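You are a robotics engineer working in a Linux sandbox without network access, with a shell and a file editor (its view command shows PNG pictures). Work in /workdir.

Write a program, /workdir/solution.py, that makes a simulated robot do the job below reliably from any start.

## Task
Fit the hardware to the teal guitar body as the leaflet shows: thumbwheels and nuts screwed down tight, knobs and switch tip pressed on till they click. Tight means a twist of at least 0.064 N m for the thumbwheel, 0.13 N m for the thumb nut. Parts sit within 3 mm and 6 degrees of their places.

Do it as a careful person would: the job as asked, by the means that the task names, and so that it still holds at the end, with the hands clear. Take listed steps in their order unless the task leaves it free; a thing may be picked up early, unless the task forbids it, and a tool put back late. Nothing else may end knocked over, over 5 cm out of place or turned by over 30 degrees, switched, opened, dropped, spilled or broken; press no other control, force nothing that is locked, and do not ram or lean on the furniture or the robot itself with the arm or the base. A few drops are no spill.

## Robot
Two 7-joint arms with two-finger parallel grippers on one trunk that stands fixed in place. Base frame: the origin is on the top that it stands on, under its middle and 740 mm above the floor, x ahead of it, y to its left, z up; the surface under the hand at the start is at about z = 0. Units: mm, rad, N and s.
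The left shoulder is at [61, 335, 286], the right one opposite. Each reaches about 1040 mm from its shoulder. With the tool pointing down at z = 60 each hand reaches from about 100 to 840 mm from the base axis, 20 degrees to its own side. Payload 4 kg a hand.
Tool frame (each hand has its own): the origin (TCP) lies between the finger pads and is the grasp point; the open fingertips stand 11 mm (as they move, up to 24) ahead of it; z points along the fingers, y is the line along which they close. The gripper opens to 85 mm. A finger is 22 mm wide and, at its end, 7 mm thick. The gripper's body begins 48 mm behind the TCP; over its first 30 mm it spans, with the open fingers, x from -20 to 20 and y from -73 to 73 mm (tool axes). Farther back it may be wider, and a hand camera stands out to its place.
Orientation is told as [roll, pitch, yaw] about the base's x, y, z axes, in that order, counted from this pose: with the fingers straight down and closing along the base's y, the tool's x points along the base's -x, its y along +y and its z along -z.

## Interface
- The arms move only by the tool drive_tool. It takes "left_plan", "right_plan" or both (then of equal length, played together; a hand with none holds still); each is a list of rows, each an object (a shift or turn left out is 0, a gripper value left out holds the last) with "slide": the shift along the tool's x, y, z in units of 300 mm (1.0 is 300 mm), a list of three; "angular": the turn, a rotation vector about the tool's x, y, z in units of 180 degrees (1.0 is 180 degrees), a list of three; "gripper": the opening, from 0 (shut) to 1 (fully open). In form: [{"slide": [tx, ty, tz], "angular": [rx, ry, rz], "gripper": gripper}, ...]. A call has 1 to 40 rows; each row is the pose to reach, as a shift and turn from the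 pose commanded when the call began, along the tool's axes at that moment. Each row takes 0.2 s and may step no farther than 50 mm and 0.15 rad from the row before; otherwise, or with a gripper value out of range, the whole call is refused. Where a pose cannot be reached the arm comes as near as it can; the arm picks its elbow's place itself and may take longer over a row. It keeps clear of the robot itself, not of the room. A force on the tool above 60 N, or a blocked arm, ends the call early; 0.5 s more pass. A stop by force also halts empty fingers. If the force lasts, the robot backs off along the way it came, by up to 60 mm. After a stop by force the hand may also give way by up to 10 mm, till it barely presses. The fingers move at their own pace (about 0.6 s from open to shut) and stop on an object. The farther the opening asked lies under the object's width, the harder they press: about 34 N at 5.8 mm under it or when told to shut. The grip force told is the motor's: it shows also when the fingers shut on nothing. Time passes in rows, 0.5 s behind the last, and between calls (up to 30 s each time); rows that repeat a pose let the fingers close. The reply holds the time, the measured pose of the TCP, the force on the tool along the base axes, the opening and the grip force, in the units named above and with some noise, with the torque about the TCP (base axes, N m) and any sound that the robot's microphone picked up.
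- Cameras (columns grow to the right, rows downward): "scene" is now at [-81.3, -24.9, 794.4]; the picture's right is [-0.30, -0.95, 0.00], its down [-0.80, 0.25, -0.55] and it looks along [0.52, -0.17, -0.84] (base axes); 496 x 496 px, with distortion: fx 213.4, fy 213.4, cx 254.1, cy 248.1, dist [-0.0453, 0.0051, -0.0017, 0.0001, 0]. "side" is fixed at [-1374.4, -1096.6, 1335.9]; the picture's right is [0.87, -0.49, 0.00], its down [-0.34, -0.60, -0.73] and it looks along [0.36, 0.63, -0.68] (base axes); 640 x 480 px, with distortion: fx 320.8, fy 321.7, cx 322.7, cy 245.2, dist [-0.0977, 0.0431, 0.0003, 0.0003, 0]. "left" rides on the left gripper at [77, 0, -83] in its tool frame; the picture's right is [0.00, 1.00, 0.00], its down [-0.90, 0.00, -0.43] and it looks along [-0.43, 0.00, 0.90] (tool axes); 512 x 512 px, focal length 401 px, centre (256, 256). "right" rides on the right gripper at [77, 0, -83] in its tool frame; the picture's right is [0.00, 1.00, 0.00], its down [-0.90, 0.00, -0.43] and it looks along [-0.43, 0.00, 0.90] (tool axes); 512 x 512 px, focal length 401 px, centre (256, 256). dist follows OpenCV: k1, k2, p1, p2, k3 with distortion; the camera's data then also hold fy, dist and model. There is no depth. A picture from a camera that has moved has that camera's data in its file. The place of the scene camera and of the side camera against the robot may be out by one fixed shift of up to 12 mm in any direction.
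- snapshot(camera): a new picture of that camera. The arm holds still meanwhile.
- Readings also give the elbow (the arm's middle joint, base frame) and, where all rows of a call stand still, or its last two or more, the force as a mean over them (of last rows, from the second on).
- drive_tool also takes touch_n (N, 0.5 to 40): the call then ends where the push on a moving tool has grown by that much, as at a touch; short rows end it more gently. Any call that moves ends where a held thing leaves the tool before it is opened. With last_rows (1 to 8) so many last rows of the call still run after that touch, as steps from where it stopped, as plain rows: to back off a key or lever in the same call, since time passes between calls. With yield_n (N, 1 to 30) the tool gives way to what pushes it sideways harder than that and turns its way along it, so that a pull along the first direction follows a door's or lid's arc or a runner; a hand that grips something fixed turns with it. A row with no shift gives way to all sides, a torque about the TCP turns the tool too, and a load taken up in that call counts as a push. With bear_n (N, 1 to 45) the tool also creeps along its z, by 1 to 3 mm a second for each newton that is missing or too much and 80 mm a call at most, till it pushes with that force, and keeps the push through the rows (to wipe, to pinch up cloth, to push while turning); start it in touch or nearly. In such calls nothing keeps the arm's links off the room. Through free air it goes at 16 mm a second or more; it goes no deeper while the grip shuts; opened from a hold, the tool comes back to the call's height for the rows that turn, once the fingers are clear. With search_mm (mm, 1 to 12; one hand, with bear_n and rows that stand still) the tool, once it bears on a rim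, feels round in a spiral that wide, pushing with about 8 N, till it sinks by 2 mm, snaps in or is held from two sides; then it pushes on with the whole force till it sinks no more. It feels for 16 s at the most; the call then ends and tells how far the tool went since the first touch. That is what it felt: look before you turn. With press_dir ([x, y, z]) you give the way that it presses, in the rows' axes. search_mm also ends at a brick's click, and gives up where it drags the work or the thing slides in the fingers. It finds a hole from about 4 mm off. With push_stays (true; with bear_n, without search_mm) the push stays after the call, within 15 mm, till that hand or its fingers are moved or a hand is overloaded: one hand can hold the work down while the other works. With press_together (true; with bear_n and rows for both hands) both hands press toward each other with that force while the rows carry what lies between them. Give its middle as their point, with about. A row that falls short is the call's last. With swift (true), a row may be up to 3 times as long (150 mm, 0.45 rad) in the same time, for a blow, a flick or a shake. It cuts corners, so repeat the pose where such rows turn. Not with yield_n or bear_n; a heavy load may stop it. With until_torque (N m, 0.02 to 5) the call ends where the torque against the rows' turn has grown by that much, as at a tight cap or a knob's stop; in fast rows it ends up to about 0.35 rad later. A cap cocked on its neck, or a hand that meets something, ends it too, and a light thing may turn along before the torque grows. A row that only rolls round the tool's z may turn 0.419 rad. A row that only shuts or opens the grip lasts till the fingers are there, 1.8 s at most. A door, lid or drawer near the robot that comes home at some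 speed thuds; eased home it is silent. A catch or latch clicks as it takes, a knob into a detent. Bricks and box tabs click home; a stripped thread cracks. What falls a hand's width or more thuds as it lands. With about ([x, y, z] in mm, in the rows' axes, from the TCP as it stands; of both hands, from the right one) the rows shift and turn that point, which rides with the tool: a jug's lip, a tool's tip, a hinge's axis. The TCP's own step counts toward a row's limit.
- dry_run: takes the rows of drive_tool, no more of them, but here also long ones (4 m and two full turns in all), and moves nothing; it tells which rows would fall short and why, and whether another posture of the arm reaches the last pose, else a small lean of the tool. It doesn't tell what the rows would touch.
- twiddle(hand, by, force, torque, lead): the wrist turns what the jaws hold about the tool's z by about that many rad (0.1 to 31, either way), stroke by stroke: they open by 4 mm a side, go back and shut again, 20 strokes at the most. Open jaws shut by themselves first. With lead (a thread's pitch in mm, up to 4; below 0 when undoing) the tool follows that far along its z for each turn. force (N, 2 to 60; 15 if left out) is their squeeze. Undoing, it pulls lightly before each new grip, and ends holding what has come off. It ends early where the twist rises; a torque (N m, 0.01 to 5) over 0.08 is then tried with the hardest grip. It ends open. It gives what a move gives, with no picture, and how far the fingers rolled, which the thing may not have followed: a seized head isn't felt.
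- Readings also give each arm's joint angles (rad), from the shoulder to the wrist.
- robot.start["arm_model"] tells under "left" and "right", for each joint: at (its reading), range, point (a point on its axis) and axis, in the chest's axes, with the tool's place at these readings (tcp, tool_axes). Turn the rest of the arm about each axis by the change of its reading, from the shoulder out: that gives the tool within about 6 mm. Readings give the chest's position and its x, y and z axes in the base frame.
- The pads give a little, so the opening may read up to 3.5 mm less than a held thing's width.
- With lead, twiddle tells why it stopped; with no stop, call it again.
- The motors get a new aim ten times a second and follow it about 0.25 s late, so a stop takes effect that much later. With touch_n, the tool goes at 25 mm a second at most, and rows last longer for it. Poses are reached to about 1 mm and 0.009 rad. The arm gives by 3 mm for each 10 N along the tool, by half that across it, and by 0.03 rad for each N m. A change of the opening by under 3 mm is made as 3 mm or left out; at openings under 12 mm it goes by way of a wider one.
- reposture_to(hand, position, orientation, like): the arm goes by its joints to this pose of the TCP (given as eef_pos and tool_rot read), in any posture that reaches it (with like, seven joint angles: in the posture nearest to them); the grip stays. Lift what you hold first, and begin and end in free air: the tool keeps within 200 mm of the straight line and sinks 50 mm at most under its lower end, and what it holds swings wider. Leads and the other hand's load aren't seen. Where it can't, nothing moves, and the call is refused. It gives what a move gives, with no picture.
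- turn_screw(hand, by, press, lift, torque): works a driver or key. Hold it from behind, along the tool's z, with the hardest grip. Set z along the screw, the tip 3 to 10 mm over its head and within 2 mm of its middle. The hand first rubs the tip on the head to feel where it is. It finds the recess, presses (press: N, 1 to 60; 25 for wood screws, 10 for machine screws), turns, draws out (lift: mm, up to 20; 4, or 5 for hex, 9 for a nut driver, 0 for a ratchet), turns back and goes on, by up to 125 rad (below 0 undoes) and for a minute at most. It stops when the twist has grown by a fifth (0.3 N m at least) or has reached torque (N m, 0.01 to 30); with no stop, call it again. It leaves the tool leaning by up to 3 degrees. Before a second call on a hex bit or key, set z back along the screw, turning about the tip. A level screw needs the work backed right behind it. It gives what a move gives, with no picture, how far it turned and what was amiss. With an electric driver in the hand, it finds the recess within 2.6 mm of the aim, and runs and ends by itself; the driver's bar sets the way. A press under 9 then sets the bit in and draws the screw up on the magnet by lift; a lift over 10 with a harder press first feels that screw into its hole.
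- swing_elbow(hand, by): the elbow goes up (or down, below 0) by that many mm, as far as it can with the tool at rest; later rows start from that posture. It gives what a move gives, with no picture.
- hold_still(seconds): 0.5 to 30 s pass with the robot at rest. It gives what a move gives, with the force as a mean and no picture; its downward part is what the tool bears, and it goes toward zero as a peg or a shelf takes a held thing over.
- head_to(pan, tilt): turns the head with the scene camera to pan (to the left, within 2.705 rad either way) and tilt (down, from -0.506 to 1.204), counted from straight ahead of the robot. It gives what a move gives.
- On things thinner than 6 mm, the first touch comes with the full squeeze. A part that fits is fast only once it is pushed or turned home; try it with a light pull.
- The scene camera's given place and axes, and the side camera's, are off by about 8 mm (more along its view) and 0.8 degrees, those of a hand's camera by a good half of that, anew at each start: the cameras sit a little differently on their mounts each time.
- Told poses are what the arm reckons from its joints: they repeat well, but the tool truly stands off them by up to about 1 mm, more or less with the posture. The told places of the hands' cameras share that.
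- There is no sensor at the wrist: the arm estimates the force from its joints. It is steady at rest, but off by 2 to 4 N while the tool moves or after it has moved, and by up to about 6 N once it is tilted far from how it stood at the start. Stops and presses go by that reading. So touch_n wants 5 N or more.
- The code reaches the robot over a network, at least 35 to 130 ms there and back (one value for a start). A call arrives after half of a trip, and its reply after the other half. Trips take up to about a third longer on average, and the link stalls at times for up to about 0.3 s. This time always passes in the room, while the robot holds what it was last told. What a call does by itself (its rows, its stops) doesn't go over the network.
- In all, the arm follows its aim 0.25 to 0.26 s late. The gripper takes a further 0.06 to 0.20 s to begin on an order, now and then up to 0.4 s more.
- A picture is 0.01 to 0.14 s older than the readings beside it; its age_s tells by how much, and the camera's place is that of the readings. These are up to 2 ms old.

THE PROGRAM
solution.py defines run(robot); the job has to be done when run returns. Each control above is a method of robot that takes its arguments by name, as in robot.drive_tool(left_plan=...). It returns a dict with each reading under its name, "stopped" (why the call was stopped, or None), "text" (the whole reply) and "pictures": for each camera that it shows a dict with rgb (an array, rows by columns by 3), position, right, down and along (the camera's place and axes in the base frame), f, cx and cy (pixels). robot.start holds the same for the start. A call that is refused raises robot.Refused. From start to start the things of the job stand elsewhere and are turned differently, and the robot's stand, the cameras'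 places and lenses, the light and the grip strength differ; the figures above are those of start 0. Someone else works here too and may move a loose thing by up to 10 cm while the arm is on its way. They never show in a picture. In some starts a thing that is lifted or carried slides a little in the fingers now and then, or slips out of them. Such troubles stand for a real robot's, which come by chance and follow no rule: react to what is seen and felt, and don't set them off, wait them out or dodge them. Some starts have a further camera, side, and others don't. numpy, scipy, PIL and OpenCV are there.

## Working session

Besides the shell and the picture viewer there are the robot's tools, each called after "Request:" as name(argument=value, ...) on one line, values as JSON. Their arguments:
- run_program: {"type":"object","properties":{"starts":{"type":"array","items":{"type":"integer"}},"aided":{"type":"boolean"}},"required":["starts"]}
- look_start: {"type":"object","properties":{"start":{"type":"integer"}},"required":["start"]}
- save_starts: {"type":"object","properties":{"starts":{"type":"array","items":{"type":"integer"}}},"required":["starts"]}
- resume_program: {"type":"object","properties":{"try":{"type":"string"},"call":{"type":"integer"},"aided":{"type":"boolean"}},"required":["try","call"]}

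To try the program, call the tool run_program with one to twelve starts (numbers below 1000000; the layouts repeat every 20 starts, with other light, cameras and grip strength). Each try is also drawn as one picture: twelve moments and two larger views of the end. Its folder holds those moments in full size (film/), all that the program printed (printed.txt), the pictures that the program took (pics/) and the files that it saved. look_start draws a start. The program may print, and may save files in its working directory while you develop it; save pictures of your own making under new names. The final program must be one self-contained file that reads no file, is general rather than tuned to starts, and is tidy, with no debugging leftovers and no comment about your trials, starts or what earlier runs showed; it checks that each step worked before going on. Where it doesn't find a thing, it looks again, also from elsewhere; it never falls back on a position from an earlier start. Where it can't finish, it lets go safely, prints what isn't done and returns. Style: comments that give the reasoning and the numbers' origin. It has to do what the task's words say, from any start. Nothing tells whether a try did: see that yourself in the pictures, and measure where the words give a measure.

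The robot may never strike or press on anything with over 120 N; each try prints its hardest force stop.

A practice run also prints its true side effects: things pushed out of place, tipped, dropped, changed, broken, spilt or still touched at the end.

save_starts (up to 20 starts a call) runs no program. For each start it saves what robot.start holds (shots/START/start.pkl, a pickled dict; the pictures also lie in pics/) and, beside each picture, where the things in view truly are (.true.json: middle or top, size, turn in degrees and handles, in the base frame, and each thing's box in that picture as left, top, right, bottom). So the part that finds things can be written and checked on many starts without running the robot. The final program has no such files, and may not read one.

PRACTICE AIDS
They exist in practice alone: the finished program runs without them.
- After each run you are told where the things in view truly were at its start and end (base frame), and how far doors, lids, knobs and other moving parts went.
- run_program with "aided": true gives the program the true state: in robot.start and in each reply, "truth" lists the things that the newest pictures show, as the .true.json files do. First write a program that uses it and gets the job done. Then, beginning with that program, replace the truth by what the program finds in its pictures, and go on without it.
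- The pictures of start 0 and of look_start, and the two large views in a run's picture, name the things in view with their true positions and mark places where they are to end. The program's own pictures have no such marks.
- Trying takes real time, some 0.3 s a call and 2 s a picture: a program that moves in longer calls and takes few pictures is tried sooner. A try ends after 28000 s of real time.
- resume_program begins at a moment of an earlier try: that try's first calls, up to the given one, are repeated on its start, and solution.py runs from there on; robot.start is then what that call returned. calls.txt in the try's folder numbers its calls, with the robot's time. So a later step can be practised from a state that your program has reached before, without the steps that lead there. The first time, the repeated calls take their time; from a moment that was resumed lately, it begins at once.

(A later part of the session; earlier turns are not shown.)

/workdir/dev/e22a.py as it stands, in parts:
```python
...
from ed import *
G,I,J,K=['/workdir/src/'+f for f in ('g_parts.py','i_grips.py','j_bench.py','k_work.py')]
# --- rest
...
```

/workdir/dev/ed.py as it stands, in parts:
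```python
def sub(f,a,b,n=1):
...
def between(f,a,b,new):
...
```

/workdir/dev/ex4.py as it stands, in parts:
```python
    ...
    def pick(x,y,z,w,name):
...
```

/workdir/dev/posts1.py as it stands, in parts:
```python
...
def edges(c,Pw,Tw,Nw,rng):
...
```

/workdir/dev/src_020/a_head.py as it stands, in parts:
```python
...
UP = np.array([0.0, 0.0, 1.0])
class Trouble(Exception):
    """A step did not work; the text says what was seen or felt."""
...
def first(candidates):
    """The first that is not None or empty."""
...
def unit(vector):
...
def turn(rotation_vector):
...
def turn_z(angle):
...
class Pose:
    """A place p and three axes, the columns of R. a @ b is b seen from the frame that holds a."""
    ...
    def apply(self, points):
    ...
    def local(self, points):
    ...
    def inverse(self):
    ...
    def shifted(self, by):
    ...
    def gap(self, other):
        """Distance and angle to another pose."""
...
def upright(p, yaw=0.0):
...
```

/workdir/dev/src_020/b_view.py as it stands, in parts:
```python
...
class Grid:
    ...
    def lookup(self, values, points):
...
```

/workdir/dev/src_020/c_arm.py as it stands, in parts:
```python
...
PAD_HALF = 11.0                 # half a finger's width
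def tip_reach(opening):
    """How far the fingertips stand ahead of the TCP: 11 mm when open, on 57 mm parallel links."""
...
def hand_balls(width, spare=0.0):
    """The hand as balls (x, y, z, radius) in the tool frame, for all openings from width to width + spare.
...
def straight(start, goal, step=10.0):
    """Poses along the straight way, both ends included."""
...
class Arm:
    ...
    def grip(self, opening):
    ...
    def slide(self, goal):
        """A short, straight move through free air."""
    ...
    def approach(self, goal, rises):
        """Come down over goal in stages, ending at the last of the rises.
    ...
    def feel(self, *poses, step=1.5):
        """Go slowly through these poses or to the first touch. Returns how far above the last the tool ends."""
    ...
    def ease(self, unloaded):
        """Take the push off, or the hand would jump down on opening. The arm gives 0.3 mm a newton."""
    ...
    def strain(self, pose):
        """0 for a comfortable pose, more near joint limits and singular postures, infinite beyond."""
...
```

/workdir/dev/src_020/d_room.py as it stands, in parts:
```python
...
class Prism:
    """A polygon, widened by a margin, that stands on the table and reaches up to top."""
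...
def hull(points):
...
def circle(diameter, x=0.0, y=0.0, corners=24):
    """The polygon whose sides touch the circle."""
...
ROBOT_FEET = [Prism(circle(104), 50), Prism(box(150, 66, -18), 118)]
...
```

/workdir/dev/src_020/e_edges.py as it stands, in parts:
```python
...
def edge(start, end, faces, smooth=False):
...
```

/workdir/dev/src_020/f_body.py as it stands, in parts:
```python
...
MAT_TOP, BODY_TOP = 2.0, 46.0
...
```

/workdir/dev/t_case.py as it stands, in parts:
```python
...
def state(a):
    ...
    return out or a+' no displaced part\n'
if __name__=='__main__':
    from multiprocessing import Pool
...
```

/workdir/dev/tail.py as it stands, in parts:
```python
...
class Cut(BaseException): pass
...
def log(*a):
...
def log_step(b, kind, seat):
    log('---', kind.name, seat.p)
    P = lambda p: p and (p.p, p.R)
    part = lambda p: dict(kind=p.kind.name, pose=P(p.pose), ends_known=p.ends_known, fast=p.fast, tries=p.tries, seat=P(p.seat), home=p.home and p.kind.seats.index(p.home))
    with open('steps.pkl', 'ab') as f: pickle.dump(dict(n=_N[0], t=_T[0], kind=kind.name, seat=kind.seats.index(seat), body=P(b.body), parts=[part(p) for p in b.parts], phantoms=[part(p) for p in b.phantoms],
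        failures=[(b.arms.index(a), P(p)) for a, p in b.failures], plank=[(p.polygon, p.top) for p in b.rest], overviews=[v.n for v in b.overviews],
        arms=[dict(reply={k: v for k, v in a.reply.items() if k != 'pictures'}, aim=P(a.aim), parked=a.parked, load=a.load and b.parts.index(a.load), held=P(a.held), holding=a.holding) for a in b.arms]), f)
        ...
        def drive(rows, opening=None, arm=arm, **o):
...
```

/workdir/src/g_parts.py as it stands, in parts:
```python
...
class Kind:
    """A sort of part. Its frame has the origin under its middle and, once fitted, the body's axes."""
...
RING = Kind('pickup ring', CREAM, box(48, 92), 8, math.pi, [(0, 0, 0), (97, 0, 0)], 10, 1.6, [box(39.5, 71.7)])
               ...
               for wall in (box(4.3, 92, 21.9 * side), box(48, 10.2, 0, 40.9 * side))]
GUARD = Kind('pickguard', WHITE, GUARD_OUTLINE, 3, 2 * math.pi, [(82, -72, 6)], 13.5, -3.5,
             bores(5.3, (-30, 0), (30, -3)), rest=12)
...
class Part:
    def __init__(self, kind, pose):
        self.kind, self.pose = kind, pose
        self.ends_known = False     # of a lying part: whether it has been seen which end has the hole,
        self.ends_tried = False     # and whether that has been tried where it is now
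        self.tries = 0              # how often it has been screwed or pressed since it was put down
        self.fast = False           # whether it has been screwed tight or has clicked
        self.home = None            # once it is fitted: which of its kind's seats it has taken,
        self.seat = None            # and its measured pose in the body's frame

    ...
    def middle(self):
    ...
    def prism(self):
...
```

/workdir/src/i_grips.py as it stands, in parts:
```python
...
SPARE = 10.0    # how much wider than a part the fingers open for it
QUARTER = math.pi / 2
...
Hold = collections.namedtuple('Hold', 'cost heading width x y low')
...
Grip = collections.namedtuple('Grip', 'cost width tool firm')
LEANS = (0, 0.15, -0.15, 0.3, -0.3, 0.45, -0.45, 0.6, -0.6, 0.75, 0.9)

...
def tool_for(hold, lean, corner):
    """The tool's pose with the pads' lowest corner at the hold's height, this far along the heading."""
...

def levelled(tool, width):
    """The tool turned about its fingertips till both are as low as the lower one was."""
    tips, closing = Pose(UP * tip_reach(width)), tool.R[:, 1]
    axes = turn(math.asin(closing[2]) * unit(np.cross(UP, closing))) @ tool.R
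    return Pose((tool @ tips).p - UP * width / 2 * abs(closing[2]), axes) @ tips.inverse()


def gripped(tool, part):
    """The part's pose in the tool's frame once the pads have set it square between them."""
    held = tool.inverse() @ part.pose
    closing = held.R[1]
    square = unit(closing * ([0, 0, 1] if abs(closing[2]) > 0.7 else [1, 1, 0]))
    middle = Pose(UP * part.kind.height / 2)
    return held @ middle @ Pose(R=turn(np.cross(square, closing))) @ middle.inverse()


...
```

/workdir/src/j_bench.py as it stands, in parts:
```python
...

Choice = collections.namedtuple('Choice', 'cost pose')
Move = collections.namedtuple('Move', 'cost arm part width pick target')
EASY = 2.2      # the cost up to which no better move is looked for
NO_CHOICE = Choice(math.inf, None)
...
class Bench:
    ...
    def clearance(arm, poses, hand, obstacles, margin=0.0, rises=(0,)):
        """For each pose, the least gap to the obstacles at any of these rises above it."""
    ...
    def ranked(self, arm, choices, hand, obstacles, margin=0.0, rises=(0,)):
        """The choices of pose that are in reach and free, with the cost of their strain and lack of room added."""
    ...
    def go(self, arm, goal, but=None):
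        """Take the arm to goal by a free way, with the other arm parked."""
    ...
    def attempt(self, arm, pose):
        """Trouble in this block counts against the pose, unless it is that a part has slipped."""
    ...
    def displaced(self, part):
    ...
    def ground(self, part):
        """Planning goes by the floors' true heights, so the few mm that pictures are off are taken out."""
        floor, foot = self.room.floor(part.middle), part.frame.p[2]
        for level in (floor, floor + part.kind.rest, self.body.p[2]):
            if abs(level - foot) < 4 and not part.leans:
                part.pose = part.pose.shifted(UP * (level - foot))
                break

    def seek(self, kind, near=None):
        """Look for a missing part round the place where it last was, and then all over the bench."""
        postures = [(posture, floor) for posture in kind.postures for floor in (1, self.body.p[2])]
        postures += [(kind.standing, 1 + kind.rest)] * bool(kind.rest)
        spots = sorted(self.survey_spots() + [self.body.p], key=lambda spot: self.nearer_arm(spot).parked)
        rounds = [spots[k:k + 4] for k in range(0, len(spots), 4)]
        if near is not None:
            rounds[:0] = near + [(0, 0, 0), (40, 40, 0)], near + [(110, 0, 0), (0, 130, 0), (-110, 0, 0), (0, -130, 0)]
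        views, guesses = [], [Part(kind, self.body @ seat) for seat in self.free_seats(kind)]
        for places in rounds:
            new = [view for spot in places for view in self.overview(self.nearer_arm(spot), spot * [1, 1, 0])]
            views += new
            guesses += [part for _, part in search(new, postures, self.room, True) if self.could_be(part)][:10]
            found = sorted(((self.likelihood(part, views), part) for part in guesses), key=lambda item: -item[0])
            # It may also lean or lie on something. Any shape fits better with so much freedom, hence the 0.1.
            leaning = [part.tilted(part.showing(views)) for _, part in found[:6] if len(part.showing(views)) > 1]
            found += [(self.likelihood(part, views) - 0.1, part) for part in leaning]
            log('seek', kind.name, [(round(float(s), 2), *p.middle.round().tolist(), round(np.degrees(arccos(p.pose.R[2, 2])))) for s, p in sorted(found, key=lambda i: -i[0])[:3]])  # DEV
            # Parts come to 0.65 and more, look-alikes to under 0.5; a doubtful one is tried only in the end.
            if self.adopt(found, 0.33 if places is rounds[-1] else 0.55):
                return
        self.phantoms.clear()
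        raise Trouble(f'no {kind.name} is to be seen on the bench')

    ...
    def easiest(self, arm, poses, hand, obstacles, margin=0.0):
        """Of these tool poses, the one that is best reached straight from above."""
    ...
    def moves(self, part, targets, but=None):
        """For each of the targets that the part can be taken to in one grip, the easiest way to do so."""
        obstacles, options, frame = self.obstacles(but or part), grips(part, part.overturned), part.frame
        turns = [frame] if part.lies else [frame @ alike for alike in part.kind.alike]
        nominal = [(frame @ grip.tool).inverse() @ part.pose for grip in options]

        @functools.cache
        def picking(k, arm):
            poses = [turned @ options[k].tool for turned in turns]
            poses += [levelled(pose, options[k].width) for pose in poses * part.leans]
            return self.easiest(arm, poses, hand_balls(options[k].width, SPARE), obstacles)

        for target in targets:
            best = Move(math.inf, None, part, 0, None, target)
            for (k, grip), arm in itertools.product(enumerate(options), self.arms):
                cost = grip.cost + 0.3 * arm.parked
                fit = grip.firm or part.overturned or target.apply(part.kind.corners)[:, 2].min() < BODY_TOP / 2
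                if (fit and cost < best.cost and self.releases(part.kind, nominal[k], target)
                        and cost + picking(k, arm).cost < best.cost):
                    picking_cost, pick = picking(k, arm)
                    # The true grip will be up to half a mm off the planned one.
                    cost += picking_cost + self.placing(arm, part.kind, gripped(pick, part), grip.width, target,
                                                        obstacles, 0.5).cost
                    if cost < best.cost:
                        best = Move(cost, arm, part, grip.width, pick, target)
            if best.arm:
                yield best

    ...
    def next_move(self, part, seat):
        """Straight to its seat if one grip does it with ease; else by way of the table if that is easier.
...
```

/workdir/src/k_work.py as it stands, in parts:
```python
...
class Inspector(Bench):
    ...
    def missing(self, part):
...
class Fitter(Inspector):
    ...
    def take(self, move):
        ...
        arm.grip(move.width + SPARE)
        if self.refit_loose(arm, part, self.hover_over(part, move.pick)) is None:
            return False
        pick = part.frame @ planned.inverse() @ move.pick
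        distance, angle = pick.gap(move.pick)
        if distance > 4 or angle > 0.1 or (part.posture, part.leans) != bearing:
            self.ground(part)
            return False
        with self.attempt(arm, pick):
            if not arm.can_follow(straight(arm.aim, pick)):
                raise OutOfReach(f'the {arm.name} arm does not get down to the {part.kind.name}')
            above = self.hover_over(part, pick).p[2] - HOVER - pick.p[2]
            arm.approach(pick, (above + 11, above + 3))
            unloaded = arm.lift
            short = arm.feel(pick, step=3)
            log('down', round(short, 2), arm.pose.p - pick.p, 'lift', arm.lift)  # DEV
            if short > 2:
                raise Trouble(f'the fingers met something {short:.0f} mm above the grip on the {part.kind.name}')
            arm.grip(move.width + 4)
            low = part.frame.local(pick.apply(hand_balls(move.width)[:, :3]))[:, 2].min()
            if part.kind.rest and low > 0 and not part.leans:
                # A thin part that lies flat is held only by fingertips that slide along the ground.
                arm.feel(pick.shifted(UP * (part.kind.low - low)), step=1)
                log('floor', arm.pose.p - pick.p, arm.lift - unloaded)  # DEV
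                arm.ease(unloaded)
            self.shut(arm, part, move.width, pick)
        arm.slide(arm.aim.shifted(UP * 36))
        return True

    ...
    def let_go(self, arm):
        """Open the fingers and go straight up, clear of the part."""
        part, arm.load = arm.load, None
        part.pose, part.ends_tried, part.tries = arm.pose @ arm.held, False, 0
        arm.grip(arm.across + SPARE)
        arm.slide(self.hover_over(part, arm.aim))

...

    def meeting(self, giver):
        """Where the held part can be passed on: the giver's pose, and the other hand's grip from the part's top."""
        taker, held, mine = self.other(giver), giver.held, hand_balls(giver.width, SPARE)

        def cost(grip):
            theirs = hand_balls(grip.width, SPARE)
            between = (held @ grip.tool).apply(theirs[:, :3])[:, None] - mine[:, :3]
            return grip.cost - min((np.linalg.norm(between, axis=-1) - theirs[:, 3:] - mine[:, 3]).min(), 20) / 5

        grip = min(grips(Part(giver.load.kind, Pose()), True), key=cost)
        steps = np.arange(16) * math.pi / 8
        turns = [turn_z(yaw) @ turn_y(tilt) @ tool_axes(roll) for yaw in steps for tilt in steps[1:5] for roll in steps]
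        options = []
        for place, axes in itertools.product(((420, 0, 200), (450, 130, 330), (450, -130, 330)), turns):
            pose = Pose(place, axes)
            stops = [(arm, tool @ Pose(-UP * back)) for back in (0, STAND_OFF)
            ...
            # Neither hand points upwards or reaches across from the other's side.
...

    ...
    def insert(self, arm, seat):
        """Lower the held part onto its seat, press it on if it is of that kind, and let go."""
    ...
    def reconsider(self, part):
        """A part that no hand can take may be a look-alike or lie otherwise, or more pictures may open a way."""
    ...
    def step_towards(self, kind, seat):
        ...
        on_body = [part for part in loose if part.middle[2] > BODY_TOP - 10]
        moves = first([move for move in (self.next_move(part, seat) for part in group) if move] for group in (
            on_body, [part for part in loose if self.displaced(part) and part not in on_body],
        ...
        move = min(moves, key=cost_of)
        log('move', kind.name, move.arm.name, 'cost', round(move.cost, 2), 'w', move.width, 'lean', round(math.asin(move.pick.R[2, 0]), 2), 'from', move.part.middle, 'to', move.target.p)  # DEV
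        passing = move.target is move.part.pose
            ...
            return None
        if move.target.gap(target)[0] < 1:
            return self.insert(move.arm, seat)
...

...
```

View /workdir/dev/v/m.png

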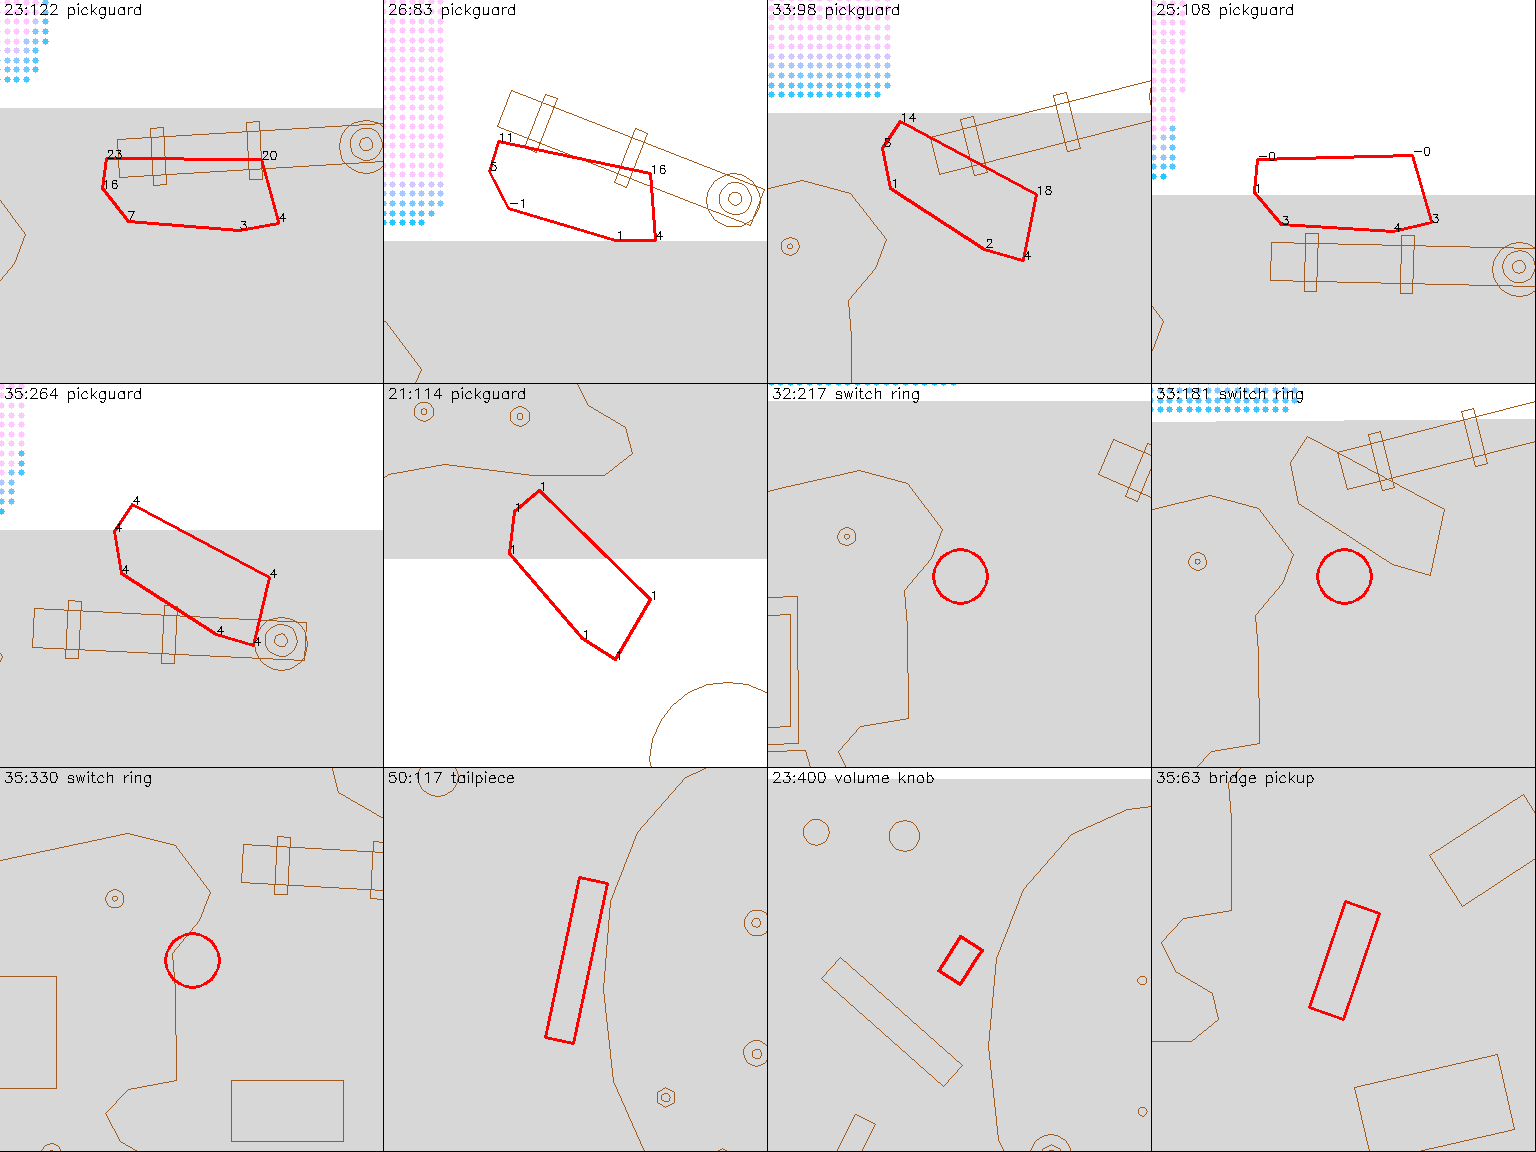

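```bash
cd /workdir; for d in runs/019_* runs/020_*; do awk -v d=$(basename $d) '/ loose /{l=$0} /TROUBLE/ && !/dropped|left the fingers/ {sub(/ +/,"",l); match(l,/match.*/); m=substr(l,RSTART); match(l,/at \[[^]]*\]/); print d, $2, substr($0,index($0,"TROUBLE")+8,62), "|", substr(l,RSTART,RLENGTH), m}' $d/log.txt; done | awk '{k=$1 $3 $4 $5 $6 $7 $8 $9 $10; c[k]++; if (c[k]<=3) print}' | cut -c1-190 | head -90
```

```text
019_start42 #132 the switch ring cannot be brought to its seat in this grip | at [ 482.08 -395.5    14.53] match 0.71 paint 1.0
019_start42 #132 the switch ring cannot be brought to its seat in this grip | at [ 482.08 -395.5    14.53] match 0.71 paint 1.0
019_start44 #105 the right arm was stopped: stopped in row 3 (right hand): the  | at [ 400.33 -398.89   13.08] match 0.76 paint 1.0
019_start48 #126 no hand had room to take a pickup ring | at [ 504.16 -577.41    3.84] match 0.9 paint 1.0
019_start48 #157 no pickup ring is to be seen on the bench | at [ 504.16 -577.41    3.84] match 0.9 paint 1.0
019_start48 #161 the pickup ring does not go onto its seat | at [ 329.4  -471.48    5.84] match 0.96 paint 1.0
019_start48 #163 the pickup ring cannot be brought to its seat in this grip | at [ 329.4  -471.48    5.84] match 0.96 paint 1.0
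019_start48 #168 the pickup ring does not go onto its seat | at [ 361.78 -373.06    5.5 ] match 0.96 paint 1.0
019_start48 #168 the pickup ring cannot be brought to its seat in this grip | at [ 361.78 -373.06    5.5 ] match 0.96 paint 1.0
019_start48 #173 the right arm was stopped: stopped in row 3 (right hand): the  | at [ 362.46 -371.08    5.79] match 0.94 paint 1.0
019_start48 #211 no pickup ring is to be seen on the bench | at [ 362.46 -371.08    5.79] match 0.94 paint 1.0
019_start48 #227 no pickup ring is to be seen on the bench | at [ 362.46 -371.08    5.79] match 0.94 paint 1.0
019_start48 #342 no hand had room to take a pickup ring | at [542.4  164.41   4.  ] match 0.15 paint 0.94
019_start49 #89 the right arm was stopped on its way: stopped in row 11 (right | at [211.88 379.19   8.51] match 0.93 paint 1.0
019_start50 #110 the right arm was stopped on its way: stopped in row 9 (right  | at [ 362.55 -550.49    6.07] match 0.96 paint 1.0
019_start50 #153 no hand had room to take a pickup ring | at [ 286.35 -417.51    6.32] match 0.81 paint 1.0
019_start50 #180 no pickup ring is to be seen on the bench | at [ 286.35 -417.51    6.32] match 0.81 paint 1.0
019_start50 #192 neither hand gets to [ 335. -158.   78.] | at [ 286.35 -417.51    6.32] match 0.81 paint 1.0
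019_start50 #192 neither hand gets to [ 335. -158.   78.] | at [ 286.35 -417.51    6.32] match 0.81 paint 1.0
019_start50 #199 no hand had room to take a pickup ring | at [ 286.35 -417.51    6.32] match 0.81 paint 1.0
019_start50 #226 no pickup ring is to be seen on the bench | at [ 286.35 -417.51    6.32] match 0.81 paint 1.0
019_start50 #233 no hand had room to take a pickup ring |  match 0.81 paint 1.0
019_start50 #260 no pickup ring is to be seen on the bench |  match 0.81 paint 1.0
019_start50 #272 neither hand gets to [ 335. -158.   78.] |  match 0.81 paint 1.0
019_start51 #141 the right arm was stopped on its way: stopped in row 1 (right  | at [ 390.8  -415.74   15.13] match 0.96 paint 1.0
019_start51 #156 no hand had room to take a pickguard | at [ 388.75 -415.49   14.79] match 0.91 paint 1.0
019_start51 #185 no hand had room to take a pickguard | at [ 388.75 -415.49   14.79] match 0.91 paint 1.0
019_start51 #312 no hand had room to take a pickguard | at [ 278.67 -120.35   57.  ] match 0.88 paint 0.81
019_start51 #390 no pickguard is to be seen on the bench | at [ 676.03 -610.33    0.18] match 0.33 paint 1.0
019_start52 #111 the right arm was stopped on its way: stopped in row 10 (right | at [ 578.13 -582.44    3.65] match 0.91 paint 1.0
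019_start57 #111 the left arm was stopped on its way: stopped in row 9 (left ha | at [ 224.39 -225.85    4.75] match 0.96 paint 1.0
020_start21 #100 the pickguard does not go onto its seat | at [ 359.89 -372.91    2.92] match 0.96 paint 1.0
020_start21 #114 no hand had room to take a pickguard | at [ 174.57 -235.73    2.21] match 0.79 paint 1.0
020_start21 #121 no hand had room to take a pickguard | at [ 174.43 -235.85    2.32] match 0.84 paint 1.0
020_start21 #128 no hand had room to take a pickguard | at [ 174.74 -235.92    2.32] match 0.84 paint 1.0
020_start23 #76 no hand had room to take a neck pickup | at [ 330.75 -257.01   13.  ] match 0.24 paint 1.0
020_start23 #86 the right arm was stopped on its way: stopped in row 6 (right  | at [ 372.97 -355.2    13.  ] match 0.46 paint 1.0
020_start23 #124 the fingers met something 5 mm above the grip on the pickguard | at [ 462.73 -303.72   13.32] match 0.93 paint 1.0
020_start23 #133 no hand had room to take a pickguard | at [ 457.23 -301.8    11.36] match 0.96 paint 1.0
020_start23 #140 no hand had room to take a pickguard | at [ 457.71 -301.87   11.39] match 0.96 paint 1.0
020_start23 #147 no hand had room to take a pickguard | at [ 457.3  -302.09   11.25] match 0.95 paint 1.0
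020_start23 #207 no hand had room to take a switch ring | at [ 434.89 -281.47    7.5 ] match 0.81 paint 1.0
020_start23 #214 no hand had room to take a switch ring | at [ 435.07 -281.61    7.9 ] match 0.81 paint 1.0
020_start23 #221 no hand had room to take a switch ring | at [ 435.17 -281.76    7.96] match 0.79 paint 1.0
020_start23 #333 neither hand gets over the tone knob | at [395.67 362.86  10.15] match 0.6 paint 1.0
020_start23 #388 no hand had room to take a volume knob | at [402.52 216.84  14.91] match 0.82 paint 1.0
020_start23 #395 no hand had room to take a volume knob | at [402.63 216.93  15.02] match 0.83 paint 1.0
020_start23 #402 no hand had room to take a volume knob | at [402.13 216.84  14.02] match 0.83 paint 1.0
020_start25 #43 the right arm was stopped: stopped in row 3 (right hand): the  | at [ 336.51 -152.99   53.24] match 0.8 paint 1.0
020_start25 #101 the fingers met something 4 mm above the grip on the pickguard | at [ 517.99 -313.51    2.99] match 0.87 paint 1.0
020_start25 #108 no hand had room to take a pickguard | at [ 517.92 -313.39    3.08] match 0.95 paint 1.0
020_start25 #115 no hand had room to take a pickguard | at [ 517.9  -313.47    3.21] match 0.95 paint 1.0
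020_start25 #122 no hand had room to take a pickguard | at [ 517.96 -313.47    3.23] match 0.95 paint 1.0
020_start25 #181 neither hand gets over the switch tip | at [ 397.92 -258.66    3.17] match 0.7 paint 1.0
020_start26 #90 no hand had room to take a pickguard | at [ 546.33 -396.39    9.2 ] match 0.96 paint 1.0
020_start26 #97 no hand had room to take a pickguard | at [ 546.09 -396.13    8.71] match 0.96 paint 1.0
020_start26 #104 no hand had room to take a pickguard | at [ 546.5  -396.17    8.96] match 0.95 paint 1.0
020_start32 #111 no bridge pickup is to be seen on the bench | at [297.07  51.42  18.79] match 0.33 paint 1.0
020_start32 #147 the right arm was stopped: stopped in row 3 (right hand): the  | at [ 378.75 -493.41    6.96] match 0.95 paint 1.0
020_start32 #151 the fingers shut to 0 mm on a pickup ring of 10 mm | at [ 383.36 -494.34    6.81] match 0.51 paint 1.0
020_start32 #180 the fingers met something 13 mm above the grip on the pickguar | at [ 259.12 -496.21    4.35] match 0.93 paint 1.0
020_start32 #191 the fingers shut to 10 mm on a pickguard of 43 mm | at [ 228.07 -321.32   56.59] match 0.95 paint 1.0
020_start32 #197 the fingers shut to 3 mm on a pickguard of 45 mm | at [ 211.65 -320.72   55.99] match 0.9 paint 1.0
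020_start32 #219 the fingers shut to 0 mm on a switch ring of 33 mm | at [ 359.58 -459.56    2.35] match 0.86 paint 1.0
020_start32 #226 no hand had room to take a switch ring | at [ 365.57 -464.68    3.27] match 0.52 paint 1.0
020_start32 #233 no hand had room to take a switch ring | at [ 365.3  -463.57    3.73] match 0.68 paint 1.0
020_start33 #105 no hand had room to take a pickguard | at [ 466.68 -445.35   10.28] match 0.97 paint 1.0
020_start33 #112 no hand had room to take a pickguard | at [ 466.76 -445.31   10.3 ] match 0.97 paint 1.0
020_start33 #119 no hand had room to take a pickguard | at [ 466.66 -445.36   10.61] match 0.97 paint 1.0
020_start33 #181 the fingers shut to 0 mm on a switch ring of 33 mm | at [ 423.85 -430.59    2.74] match 0.76 paint 1.0
020_start33 #188 no hand had room to take a switch ring | at [ 423.87 -428.87    3.45] match 0.6 paint 1.0
020_start33 #190 the fingers shut to 0 mm on a switch ring of 33 mm | at [ 424.05 -428.74    3.8 ] match 0.64 paint 1.0
020_start33 #192 the fingers shut to 0 mm on a switch ring of 33 mm | at [ 424.27 -425.61    3.34] match 0.73 paint 1.0
020_start33 #199 no hand had room to take a switch ring | at [ 422.52 -423.98    3.28] match 0.6 paint 1.0
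020_start33 #206 no hand had room to take a switch ring | at [ 422.74 -423.63    2.86] match 0.72 paint 1.0
020_start35 #64 the right hand does not get round the bridge pickup | at [ 290.71 -248.75   21.  ] match 0.7 paint 1.0
020_start35 #70 the right arm was stopped: a row was out of reach | at [565.13 364.57  17.19] match 0.87 paint 1.0
020_start35 #74 the right arm has no free way to [ 457. -185.  194.] | at [567.23 353.21  17.57] match 0.83 paint 1.0
020_start35 #80 the right arm has no free way to [305.  -8. 351.] | at [567.88 354.63  17.93] match 0.84 paint 1.0
020_start35 #84 the right arm has no free way to [ 413. -184.  161.] | at [562.94 352.69  17.08] match 0.86 paint 1.0
020_start35 #154 no pickup ring is to be seen on the bench | at [ 331.85 -476.15    4.29] match 0.9 paint 1.0
020_start35 #170 no pickup ring is to be seen on the bench | at [ 331.85 -476.15    4.29] match 0.9 paint 1.0
020_start35 #186 no pickup ring is to be seen on the bench | at [ 331.85 -476.15    4.29] match 0.9 paint 1.0
020_start35 #256 the fingers met something 6 mm above the grip on the pickguard | at [ 487.81 -320.42    5.76] match 0.81 paint 1.0
020_start35 #262 the fingers met something 7 mm above the grip on the pickguard | at [ 487.02 -318.37    5.09] match 0.85 paint 1.0
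020_start35 #264 the fingers shut to 0 mm on a pickguard of 47 mm | at [ 487.1  -318.59    5.62] match 0.88 paint 1.0
020_start35 #268 the fingers shut to 0 mm on a pickguard of 47 mm | at [ 500.27 -323.58    3.16] match 0.99 paint 1.0
020_start35 #275 no hand had room to take a pickguard | at [ 499.86 -323.49    2.96] match 0.97 paint 1.0
020_start35 #282 no hand had room to take a pickguard | at [ 499.82 -323.6     3.05] match 0.97 paint 1.0
020_start35 #289 no hand had room to take a pickguard | at [ 499.84 -323.51    3.13] match 0.97 paint 1.0
```

```bash
cd /workdir; grep -h " floor " runs/02[01]_*/log.txt runs/019*/log.txt | cut -c1-100 | head -40; cat runs/021*/printed.txt | grep -E "push" | cut -c1-200; grep -n "class Grid" -A32 src/b_view.py
```

```text
   968 #97 floor [ 0.38 -0.2  -0.97] 0.4
  1064 #105 floor [-0.07 -0.26 -1.54] -1.6
  1691 #165 floor [-0.49 -0.09 -3.59] -0.8
  1741 #169 floor [-0.28  0.23 -2.9 ] 0.0
  1819 #198 floor [ 0.26  0.49 -2.8 ] -1.1
  1643 #173 floor [ 0.41  0.22 -2.54] -1.3
  1693 #177 floor [ 0.48 -0.34 -0.75] 5.0
  1396 #162 floor [-0.03  0.28 -2.78] 0.5
  1481 #169 floor [ 0.55  0.4  -0.79] 0.0
  1531 #173 floor [ 0.33 -0.06 -0.89] 5.2
  1626 #176 floor [ 0.17 -0.   -2.36] 2.1
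  1706 #182 floor [ 0.12 -0.43 -2.84] 0.2
  1743 #185 floor [ 0.15 -0.79 -2.15] 5.1
  2015 #204 floor [ 0.3  -0.23 -0.65] 0.6
  2085 #211 floor [ 0.02  0.14 -2.93] -0.7
  2133 #215 floor [ 0.53  0.3  -0.86] -0.3
  2185 #219 floor [ 0.3  -0.37  0.56] 0.3
  2312 #235 floor [ 0.35  0.44 -1.94] 1.2
  1512 #177 floor [ 0.22  0.38 -3.01] 0.3
  1563 #181 floor [ 0.21 -0.37 -0.9 ] 4.8
  1651 #190 floor [ 0.19 -0.29 -1.8 ] 3.4
  1684 #192 floor [ 0.37  0.37 -1.34] 2.9
  2431 #258 floor [-0.04 -0.37 -4.37] 0.4
  2520 #264 floor [ 0.53 -0.02 -0.14] 2.9
  2583 #268 floor [-0.48  0.32  2.03] 3.0
  2963 #319 floor [ 0.3   0.13 -2.7 ] 1.4
   284 #35 floor [ 0.18  0.18 -2.23] 0.4
   288 #35 floor [ 0.11 -0.05 -3.12] 0.0
  2100 #132 floor [-0.28  0.3  -3.61] 0.4
  2139 #135 floor [ 0.1  -0.35 -1.18] 4.0
  2057 #133 floor [ 0.15  0.08 -3.09] 1.0
  2008 #132 floor [ 0.32 -0.13 -0.97] -0.2
  2056 #138 floor [ 0.28  0.23 -2.26] -0.4
  5050 #537 floor [-0.03  0.21 -2.71] 0.7
  4810 #505 floor [ 0.17 -0.15 -2.  ] -1.1
  4898 #513 floor [ 0.07 -0.48 -3.7 ] 0.2
  1988 #130 floor [ 0.   -0.32 -1.4 ] -0.7
  2040 #136 floor [ 0.31 -0.41 -2.33] 1.6
  2104 #126 floor [-0.28 -0.46 -1.16] -0.3
  2162 #132 floor [-0.21  0.23 -3.62] -1.0
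switch ring push 0 floor 0.0 hand [ 39.6 -23.    0.6] part [ 35. -17.   0.] turn 16.0 tilt 0 F [-1.3 -0.5  0.6] None
tailpiece push 0 floor 2.0 hand [-22.2 -39.2   0. ] part [-12.  -7.   0.] turn -348.0 tilt 0 F [2.8 1.  3.8] None
pickguard push 0 floor 0.0 hand [39.8 23.6  0. ] part [20. 16.  0.] turn -12.0 tilt 0 F [ 0.3 -0.6  1.2] None
tailpiece push 0 floor 2.0 hand [-39.9 -23.    0. ] part [-2. -9.  0.] turn -10.0 tilt 0 F [ 0.1 -0.6  2. ] None
volume knob push 0 floor 0.0 hand [-4.8 -7.5  1.7] part [ 0. -3.  0.] turn -10.0 tilt 0 F [ 1.6 -0.1  1.9] stopped in row 5 (right hand): the force on the tool changed by as much as was asked; the com
switch ring push 0 floor 0.0 hand [-46.2   0.    0.1] part [-42.  -6.   0.] turn -20.0 tilt 0 F [ 4.9 -0.4  1.7] None
pickguard push 0 floor 2.0 hand [-39.9  23.4  -0.7] part [-26.   9.   0.] turn -14.0 tilt 0 F [ 0.2 -0.8  1.8] None
tailpiece push 0 floor 2.0 hand [-39.   22.4   0. ] part [-25.  20.   0.] turn 0.0 tilt 0 F [4.3 0.  1.7] None
volume knob push 0 floor 0.0 hand [  0.1 -46.2  -0.3] part [ -2. -37.   0.] turn -28.0 tilt 85 F [1.1 0.  1.1] None
switch ring push 0 floor 2.0 hand [-40.   22.4  -0.9] part [-34.  20.   0.] turn -6.0 tilt 0 F [-1.  -0.4  2.9] None
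pickguard push 0 floor 0.0 hand [-22.8  40.5   0.2] part [-7. 21.  0.] turn 13.0 tilt 0 F [-1.7 -2.5  5.1] None
tailpiece push 0 floor 2.0 hand [40.  22.7 -0.5] part [1. 6. 0.] turn -25.0 tilt 0 F [-4.5 -0.3  3. ] None
91:class Grid:
92-    """Square cells on a level plane; the first index runs along x."""
93-
94-    def __init__(self, low, high, cell):
95-        self.low, self.cell = np.array(low, float), cell
96-        self.xy = np.stack(np.meshgrid(np.arange(low[0], high[0], cell),
97-                                       np.arange(low[1], high[1], cell), indexing='ij'), -1)
98-        self.shape = self.xy.shape[:2]
99-
100-    def at(self, z):
101-        return np.dstack([self.xy, np.full(self.shape, float(z))])
102-
103-    def pixels(self, points):
104-        return ((np.asarray(points)[..., :2] - self.low) / self.cell)[..., ::-1]
105-
106-    def lookup(self, values, points):
107-        return sample(values, self.pixels(points), cv2.INTER_NEAREST)
108-
109-    def fill(self, *polygons):
110-        mask = np.zeros(self.shape, np.uint8)
111-        for polygon in polygons:
112-            cv2.fillPoly(mask, [np.round(self.pixels(polygon) * 16).astype(np.int32)], 1, shift=4)
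113-        return mask
```

```bash
cd /workdir; cat > dev/e22b.py <<'EOF'
import sys; sys.path.insert(0,'/workdir/dev')
from ed import *
G,I,J,K=['/workdir/src/'+f for f in ('g_parts.py','i_grips.py','j_bench.py','k_work.py')]
between(I,"def levelled(","def gripped(",'''def sloped(tool, width, slope):
    """The tool turned about its fingertips till the line between them has this slope.

    The lower finger stays as low as it was, counting its back, 13 mm out while it is open."""
    tips, closing = Pose(UP * tip_reach(width)), tool.R[:, 1]
    axes = turn((math.asin(closing[2]) - slope) * unit(np.cross(UP, closing))) @ tool.R
    rise = (width / 2 + 13) * abs(slope) - width / 2 * abs(closing[2])
    return Pose((tool @ tips).p + UP * rise, axes) @ tips.inverse()


def pushers(part, way):
    """Choices of pose for the shut fingers behind a part that is to go this way, just clear of the mat."""
    heading = math.atan2(way[1], way[0])
    frame = upright(part.middle * [1, 1, 0], heading)
    points = frame.local(part.pose.apply(part.kind.edges.points))
    back = points[abs(points[:, 1]) < 14, 0].min() - 18
    # A fingertip that slopes up towards the part would ride over it.
    return [Choice(2 * abs(lean) + abs(y) / 5,
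                   frame @ tool_for(Hold(0, k * QUARTER, 0, back, y, MAT_TOP + 1.1), lean, 0 if lean else -PAD_HALF))
            for k in range(4) for lean in (0, 0.3, -0.3, 0.6) for y in (0, -5, 5) if lean * math.cos(k * QUARTER) < 0.1]


''')
sub(J,"Choice = collections.namedtuple('Choice', 'cost pose')\n","")
sub(I,"LEANS = (","Choice = collections.namedtuple('Choice', 'cost pose')\nLEANS = (")
between(J,"            poses = [turned @ options[k].tool for turned in turns]","        for target in targets:",'''            width, poses = options[k].width, [turned @ options[k].tool for turned in turns]
            for slope in slopes:
                cost, pose = self.easiest(arm, [pose if slope is None else sloped(pose, width, slope) for pose in poses],
                                          hand_balls(width, SPARE), obstacles)
                if pose is not None:
                    return Choice(cost + 5 * abs(slope or 0), pose)
            return NO_CHOICE

''')
sub(J,"""        nominal = [(frame @ grip.tool).inverse() @ part.pose for grip in options]
""","""        nominal = [(frame @ grip.tool).inverse() @ part.pose for grip in options]
        # If the fingers cannot be square to a leaning or thin part, one may stay over the mat or the rest's foot.
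        slopes = [None] + [0, 0.05, -0.05, 0.12, -0.12] * bool(part.leans or part.kind.rest and self.displaced(part))
""")
between(J,"        floor, foot = self.room.floor(part.middle), part.frame.p[2]","    def seek(",'''        corners = part.pose.apply(part.kind.corners)
        foot = corners[corners[:, 2].argmin()] if part.leans else part.frame.p
        floor = self.room.floor(foot)
        for level in (floor, floor + part.kind.rest * (not part.leans), self.body.p[2]):
            if abs(level - foot[2]) < 4:
                part.pose = part.pose.shifted(UP * (level - foot[2]))
                break

''')
open(J,'a').write('''
    def ways_out(self, part):
        """Straight ways over the table that leave a part with more room, as (cost, way)."""
        room, lengths = self.room, np.arange(0, 91, 6)
        things = self.things(part) + ROBOT_FEET + [room]
        points = part.pose.apply(part.kind.edges.points[::3]) * [1, 1, 0] + 3 * UP
        for angle in np.arange(24) * math.pi / 12:
            ways = lengths[:, None] * turn_z(part.frame.yaw + angle)[:, 0]
            path = points + ways[:, None]
            gaps = np.min([thing.gaps(path, 0.1) for thing in things], 0)
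            hits, on_mat = (gaps < 0).mean(1), room.grid.lookup(room.on_mat, path).any(1)
            # It must not run into more than it touches now, nor from the bare table against the mat's edge.
            free = np.cumsum((hits > hits[0] + 0.02) | (on_mat > on_mat[0])) == 0
            worth = (np.minimum(gaps.min(1), 30) + np.minimum(room.grid.lookup(room.flat, path).min(1), 15)
                     + np.minimum(room.gaps(path.mean(1) + 110 * UP, 65), 0) - lengths / 8)
            gain = (worth - worth[0]) * free
            if gain.max() > 2:
                # Pushed slantwise, a long part mostly just turns.
                yield bool(part.kind.period) * abs(math.sin(2 * angle)) - gain.max() / 10, ways[gain.argmax()]

    def best_shove(self, part):
        """The best push for a part that cannot be gripped where it is, from one tool pose to another, or None."""
        found, hand, obstacles = [], hand_balls(0), self.obstacles(part)
        for (cost, way), arm in itertools.product(self.ways_out(part), self.arms):
            for more, start in self.ranked(arm, pushers(part, way), hand, obstacles + [part.prism()], 0, (0, 15, 40)):
                end = start.shifted(way + 10 * unit(way))
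                if self.clearance(arm, straight(start, end, 5), hand, obstacles).min() > 0 and arm.strain(end) < 2:
                    found.append(Move(cost + more, arm, part, 0, start, end))
                    break
        return min(found, key=cost_of, default=None)
''')
sub(G,"        self.fast = False           # whether","        self.misses = 0             # how often a hand has failed to take it from where it is\n        self.fast = False           # whether")
sub(G,"GUARD = Kind(","RING.postures.append(RING.lying)\nGUARD = Kind(")
sub(K,"part.pose, part.ends_tried, part.tries = arm.pose @ arm.held, False, 0","part.pose, part.ends_tried, part.tries, part.misses = arm.pose @ arm.held, False, 0, 0")
sub(K,"""        with self.attempt(arm, pick):
            if not arm.can_follow""","""        part.misses += 1
        with self.attempt(arm, pick):
            if not arm.can_follow""")
between(K,"            low = part.frame.local(pick.apply(","                log('floor'",'''            tips = pick.apply(hand_balls(move.width)[:, :3])[:, 2].min()
            if part.kind.rest and tips > part.pose.apply(part.kind.corners)[:, 2].min():
                # Off its rest, a thin part is held only by fingertips that slide along the ground.
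                arm.feel(pick.shifted(-UP * 4), step=1)
''')
sub(K,"    def meeting(self, giver):",'''    def shove(self, move):
        """Push a part over the table with the shut fingertips, and see where it has got to."""
        arm, start = move.arm, move.pick
        arm.grip(0)
        with self.attempt(arm, start):
            self.go(arm, start.shifted(UP * 40))
            arm.approach(start, (18, 6))
            unloaded = arm.lift
            if arm.feel(start.shifted(-UP * 6)) > 7:
                raise Trouble(f'the fingers do not get down behind the {move.part.kind.name}')
            arm.ease(unloaded)
        # They keep 0.8 mm above the ground that they have touched, and step up or down at the mat's edge.
        rows = straight(start, move.target, 4)
        tips = np.array([row.apply(UP * tip_reach(0)) for row in rows])
        floors = MAT_TOP * (Prism(self.room.mat, BODY_TOP, 13).gaps(tips, 0.1) < 0)
        rises = arm.aim.p[2] - start.p[2] + 0.8 + floors - floors[0]
        stopped = arm.drive([row.shifted(UP * rise) for row, rise in zip(rows, rises)], touch_n=12)
        log('shoved', move.part.kind.name, 'from', start.p, 'by', move.target.p - start.p, 'went', arm.pose.p - start.p, stopped)  # DEV
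        arm.slide(arm.aim.shifted(UP * 40))
        self.missing(move.part)

    def meeting(self, giver):''')
between(K,"        moves = first([move for move in","        log('move'",'''        fallen = [part for part in loose if self.displaced(part) and part not in on_body]
        groups = on_body, fallen, [part for part in loose if part not in on_body + fallen]
        moves = first(list(filter(None, (self.next_move(part, seat) for part in group))) for group in groups)
        move = min(moves or [], key=cost_of, default=None)
        part = move.part if move else first(groups)[0]
        shove = part.misses > 1 and part not in on_body and self.best_shove(part)
        if shove:
            return self.shove(shove)
        if move is None:
            part.misses += 2
            self.reconsider(part)
            raise Trouble(f'no hand had room to take a {kind.name}')
''')
sub(K,"        if move.target.gap(target)[0] < 1:","        if move.target.gap(self.body @ seat)[0] < 1:")
sub('/workdir/dev/tail.py',"fast=p.fast,","fast=p.fast, misses=p.misses,")
EOF
python dev/e22b.py; grep -n "move.target.gap" src/k_work.py
cat > dev/t_map.py <<'EOF'
import sys; sys.path.insert(0,'/workdir/dev')
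from t_case import *
def draw(b,p,extra=(),label=''):
    S=1.6; H=120; im=np.full((int(2*H*S),)*2+(3,),255,np.uint8); c=p.middle[:2]
    px=lambda xy:np.round(np.stack([(H-(xy[...,1]-c[1]))*S,(H-(xy[...,0]-c[0]))*S],-1)).astype(np.int32)
    cv2.fillPoly(im,[px(b.room.mat)],(215,215,215))
    g=b.room.grid.xy[b.room.heights>0]
    for q,h in zip(px(g),b.room.heights[b.room.heights>0]): cv2.circle(im,tuple(q.tolist()),3,(255,200,int(min(h,255))),-1)
    cv2.line(im,*[tuple(px(np.array([b.room.wall,y])).tolist()) for y in (-900,900)],(0,0,0),2)
    for t in b.things(p)+ROBOT_FEET: cv2.polylines(im,[px(t.polygon)],True,(30,90,160),1)
    cs=p.pose.apply(p.kind.corners); cv2.polylines(im,[px(hull(cs))],True,(0,0,255),2)
    if p.kind is GUARD:
        for q in cs[:6]: cv2.putText(im,'%.0f'%q[2],tuple(px(q[:2]).tolist()),0,.4,(0,0,0),1)
    for poly,col in extra: cv2.polylines(im,[px(poly)],True,col,1)
    for k,l in enumerate(label.split('\n')): cv2.putText(im,l,(3,14+15*k),0,.45,(0,0,0),1)
    im[-1]=0; im[:,-1]=0
    return im
def tips(pose,w):
    return [pose.apply([(x,s*y,tip_reach(w)) for x,y in ((-11,w/2),(11,w/2),(11,w/2+8),(-11,w/2+8))])[:,:2] for s in (-1,1)]
def one(a):
    b=state(a); p=first(p for p in b.parts if p.kind is b.kind and p.seat is None and b.displaced(p)); b.ground(p); ex=[]; label=a+' '+p.kind.name
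    t=time.process_time(); m=b.next_move(p,b.seat)
    if m:
        ex+=[(q,(255,0,0)) for q in tips(m.pick,m.width)]; label+='\nmove %s %.1f slope %.2f lean %.2f -> z%.0f R%.1f'%(m.arm.name,m.cost,m.pick.R[2,1],m.pick.R[2,0],m.target.p[2],m.target.R[2,2])
    label+=' %.0fs'%(time.process_time()-t); t=time.process_time(); s=b.best_shove(p)
    if s:
        ex+=[(q,(0,150,0)) for q in tips(s.pick,0)+tips(s.target,0)]+[(hull(p.pose.apply(p.kind.corners)+s.target.p-s.pick.p-8*unit(s.target.p-s.pick.p)),(200,0,200))]; label+='\nshove %s %.1f lean %.2f %.0fs'%(s.arm.name,s.cost,s.pick.R[2,0],time.process_time()-t)
    return draw(b,p,ex,label)
def save(ims):
    w=min(4,len(ims)); ims+=[ims[0]*0]*(-len(ims)%w)
    cv2.imwrite('/workdir/dev/v/m.png',np.vstack([np.hstack(ims[k:k+w]) for k in range(0,len(ims),w)]))
if __name__=='__main__':
    from multiprocessing import Pool
    save(Pool(2,maxtasksperchild=1).map(one,sys.argv[1:],1))
EOF
python dev/t_map.py 23:122 26:83 33:98 25:108 35:264 21:114 32:217 33:181 35:330 50:117 23:400 35:63
```

```text
562:        if move.target.gap(self.body @ seat)[0] < 1:
```

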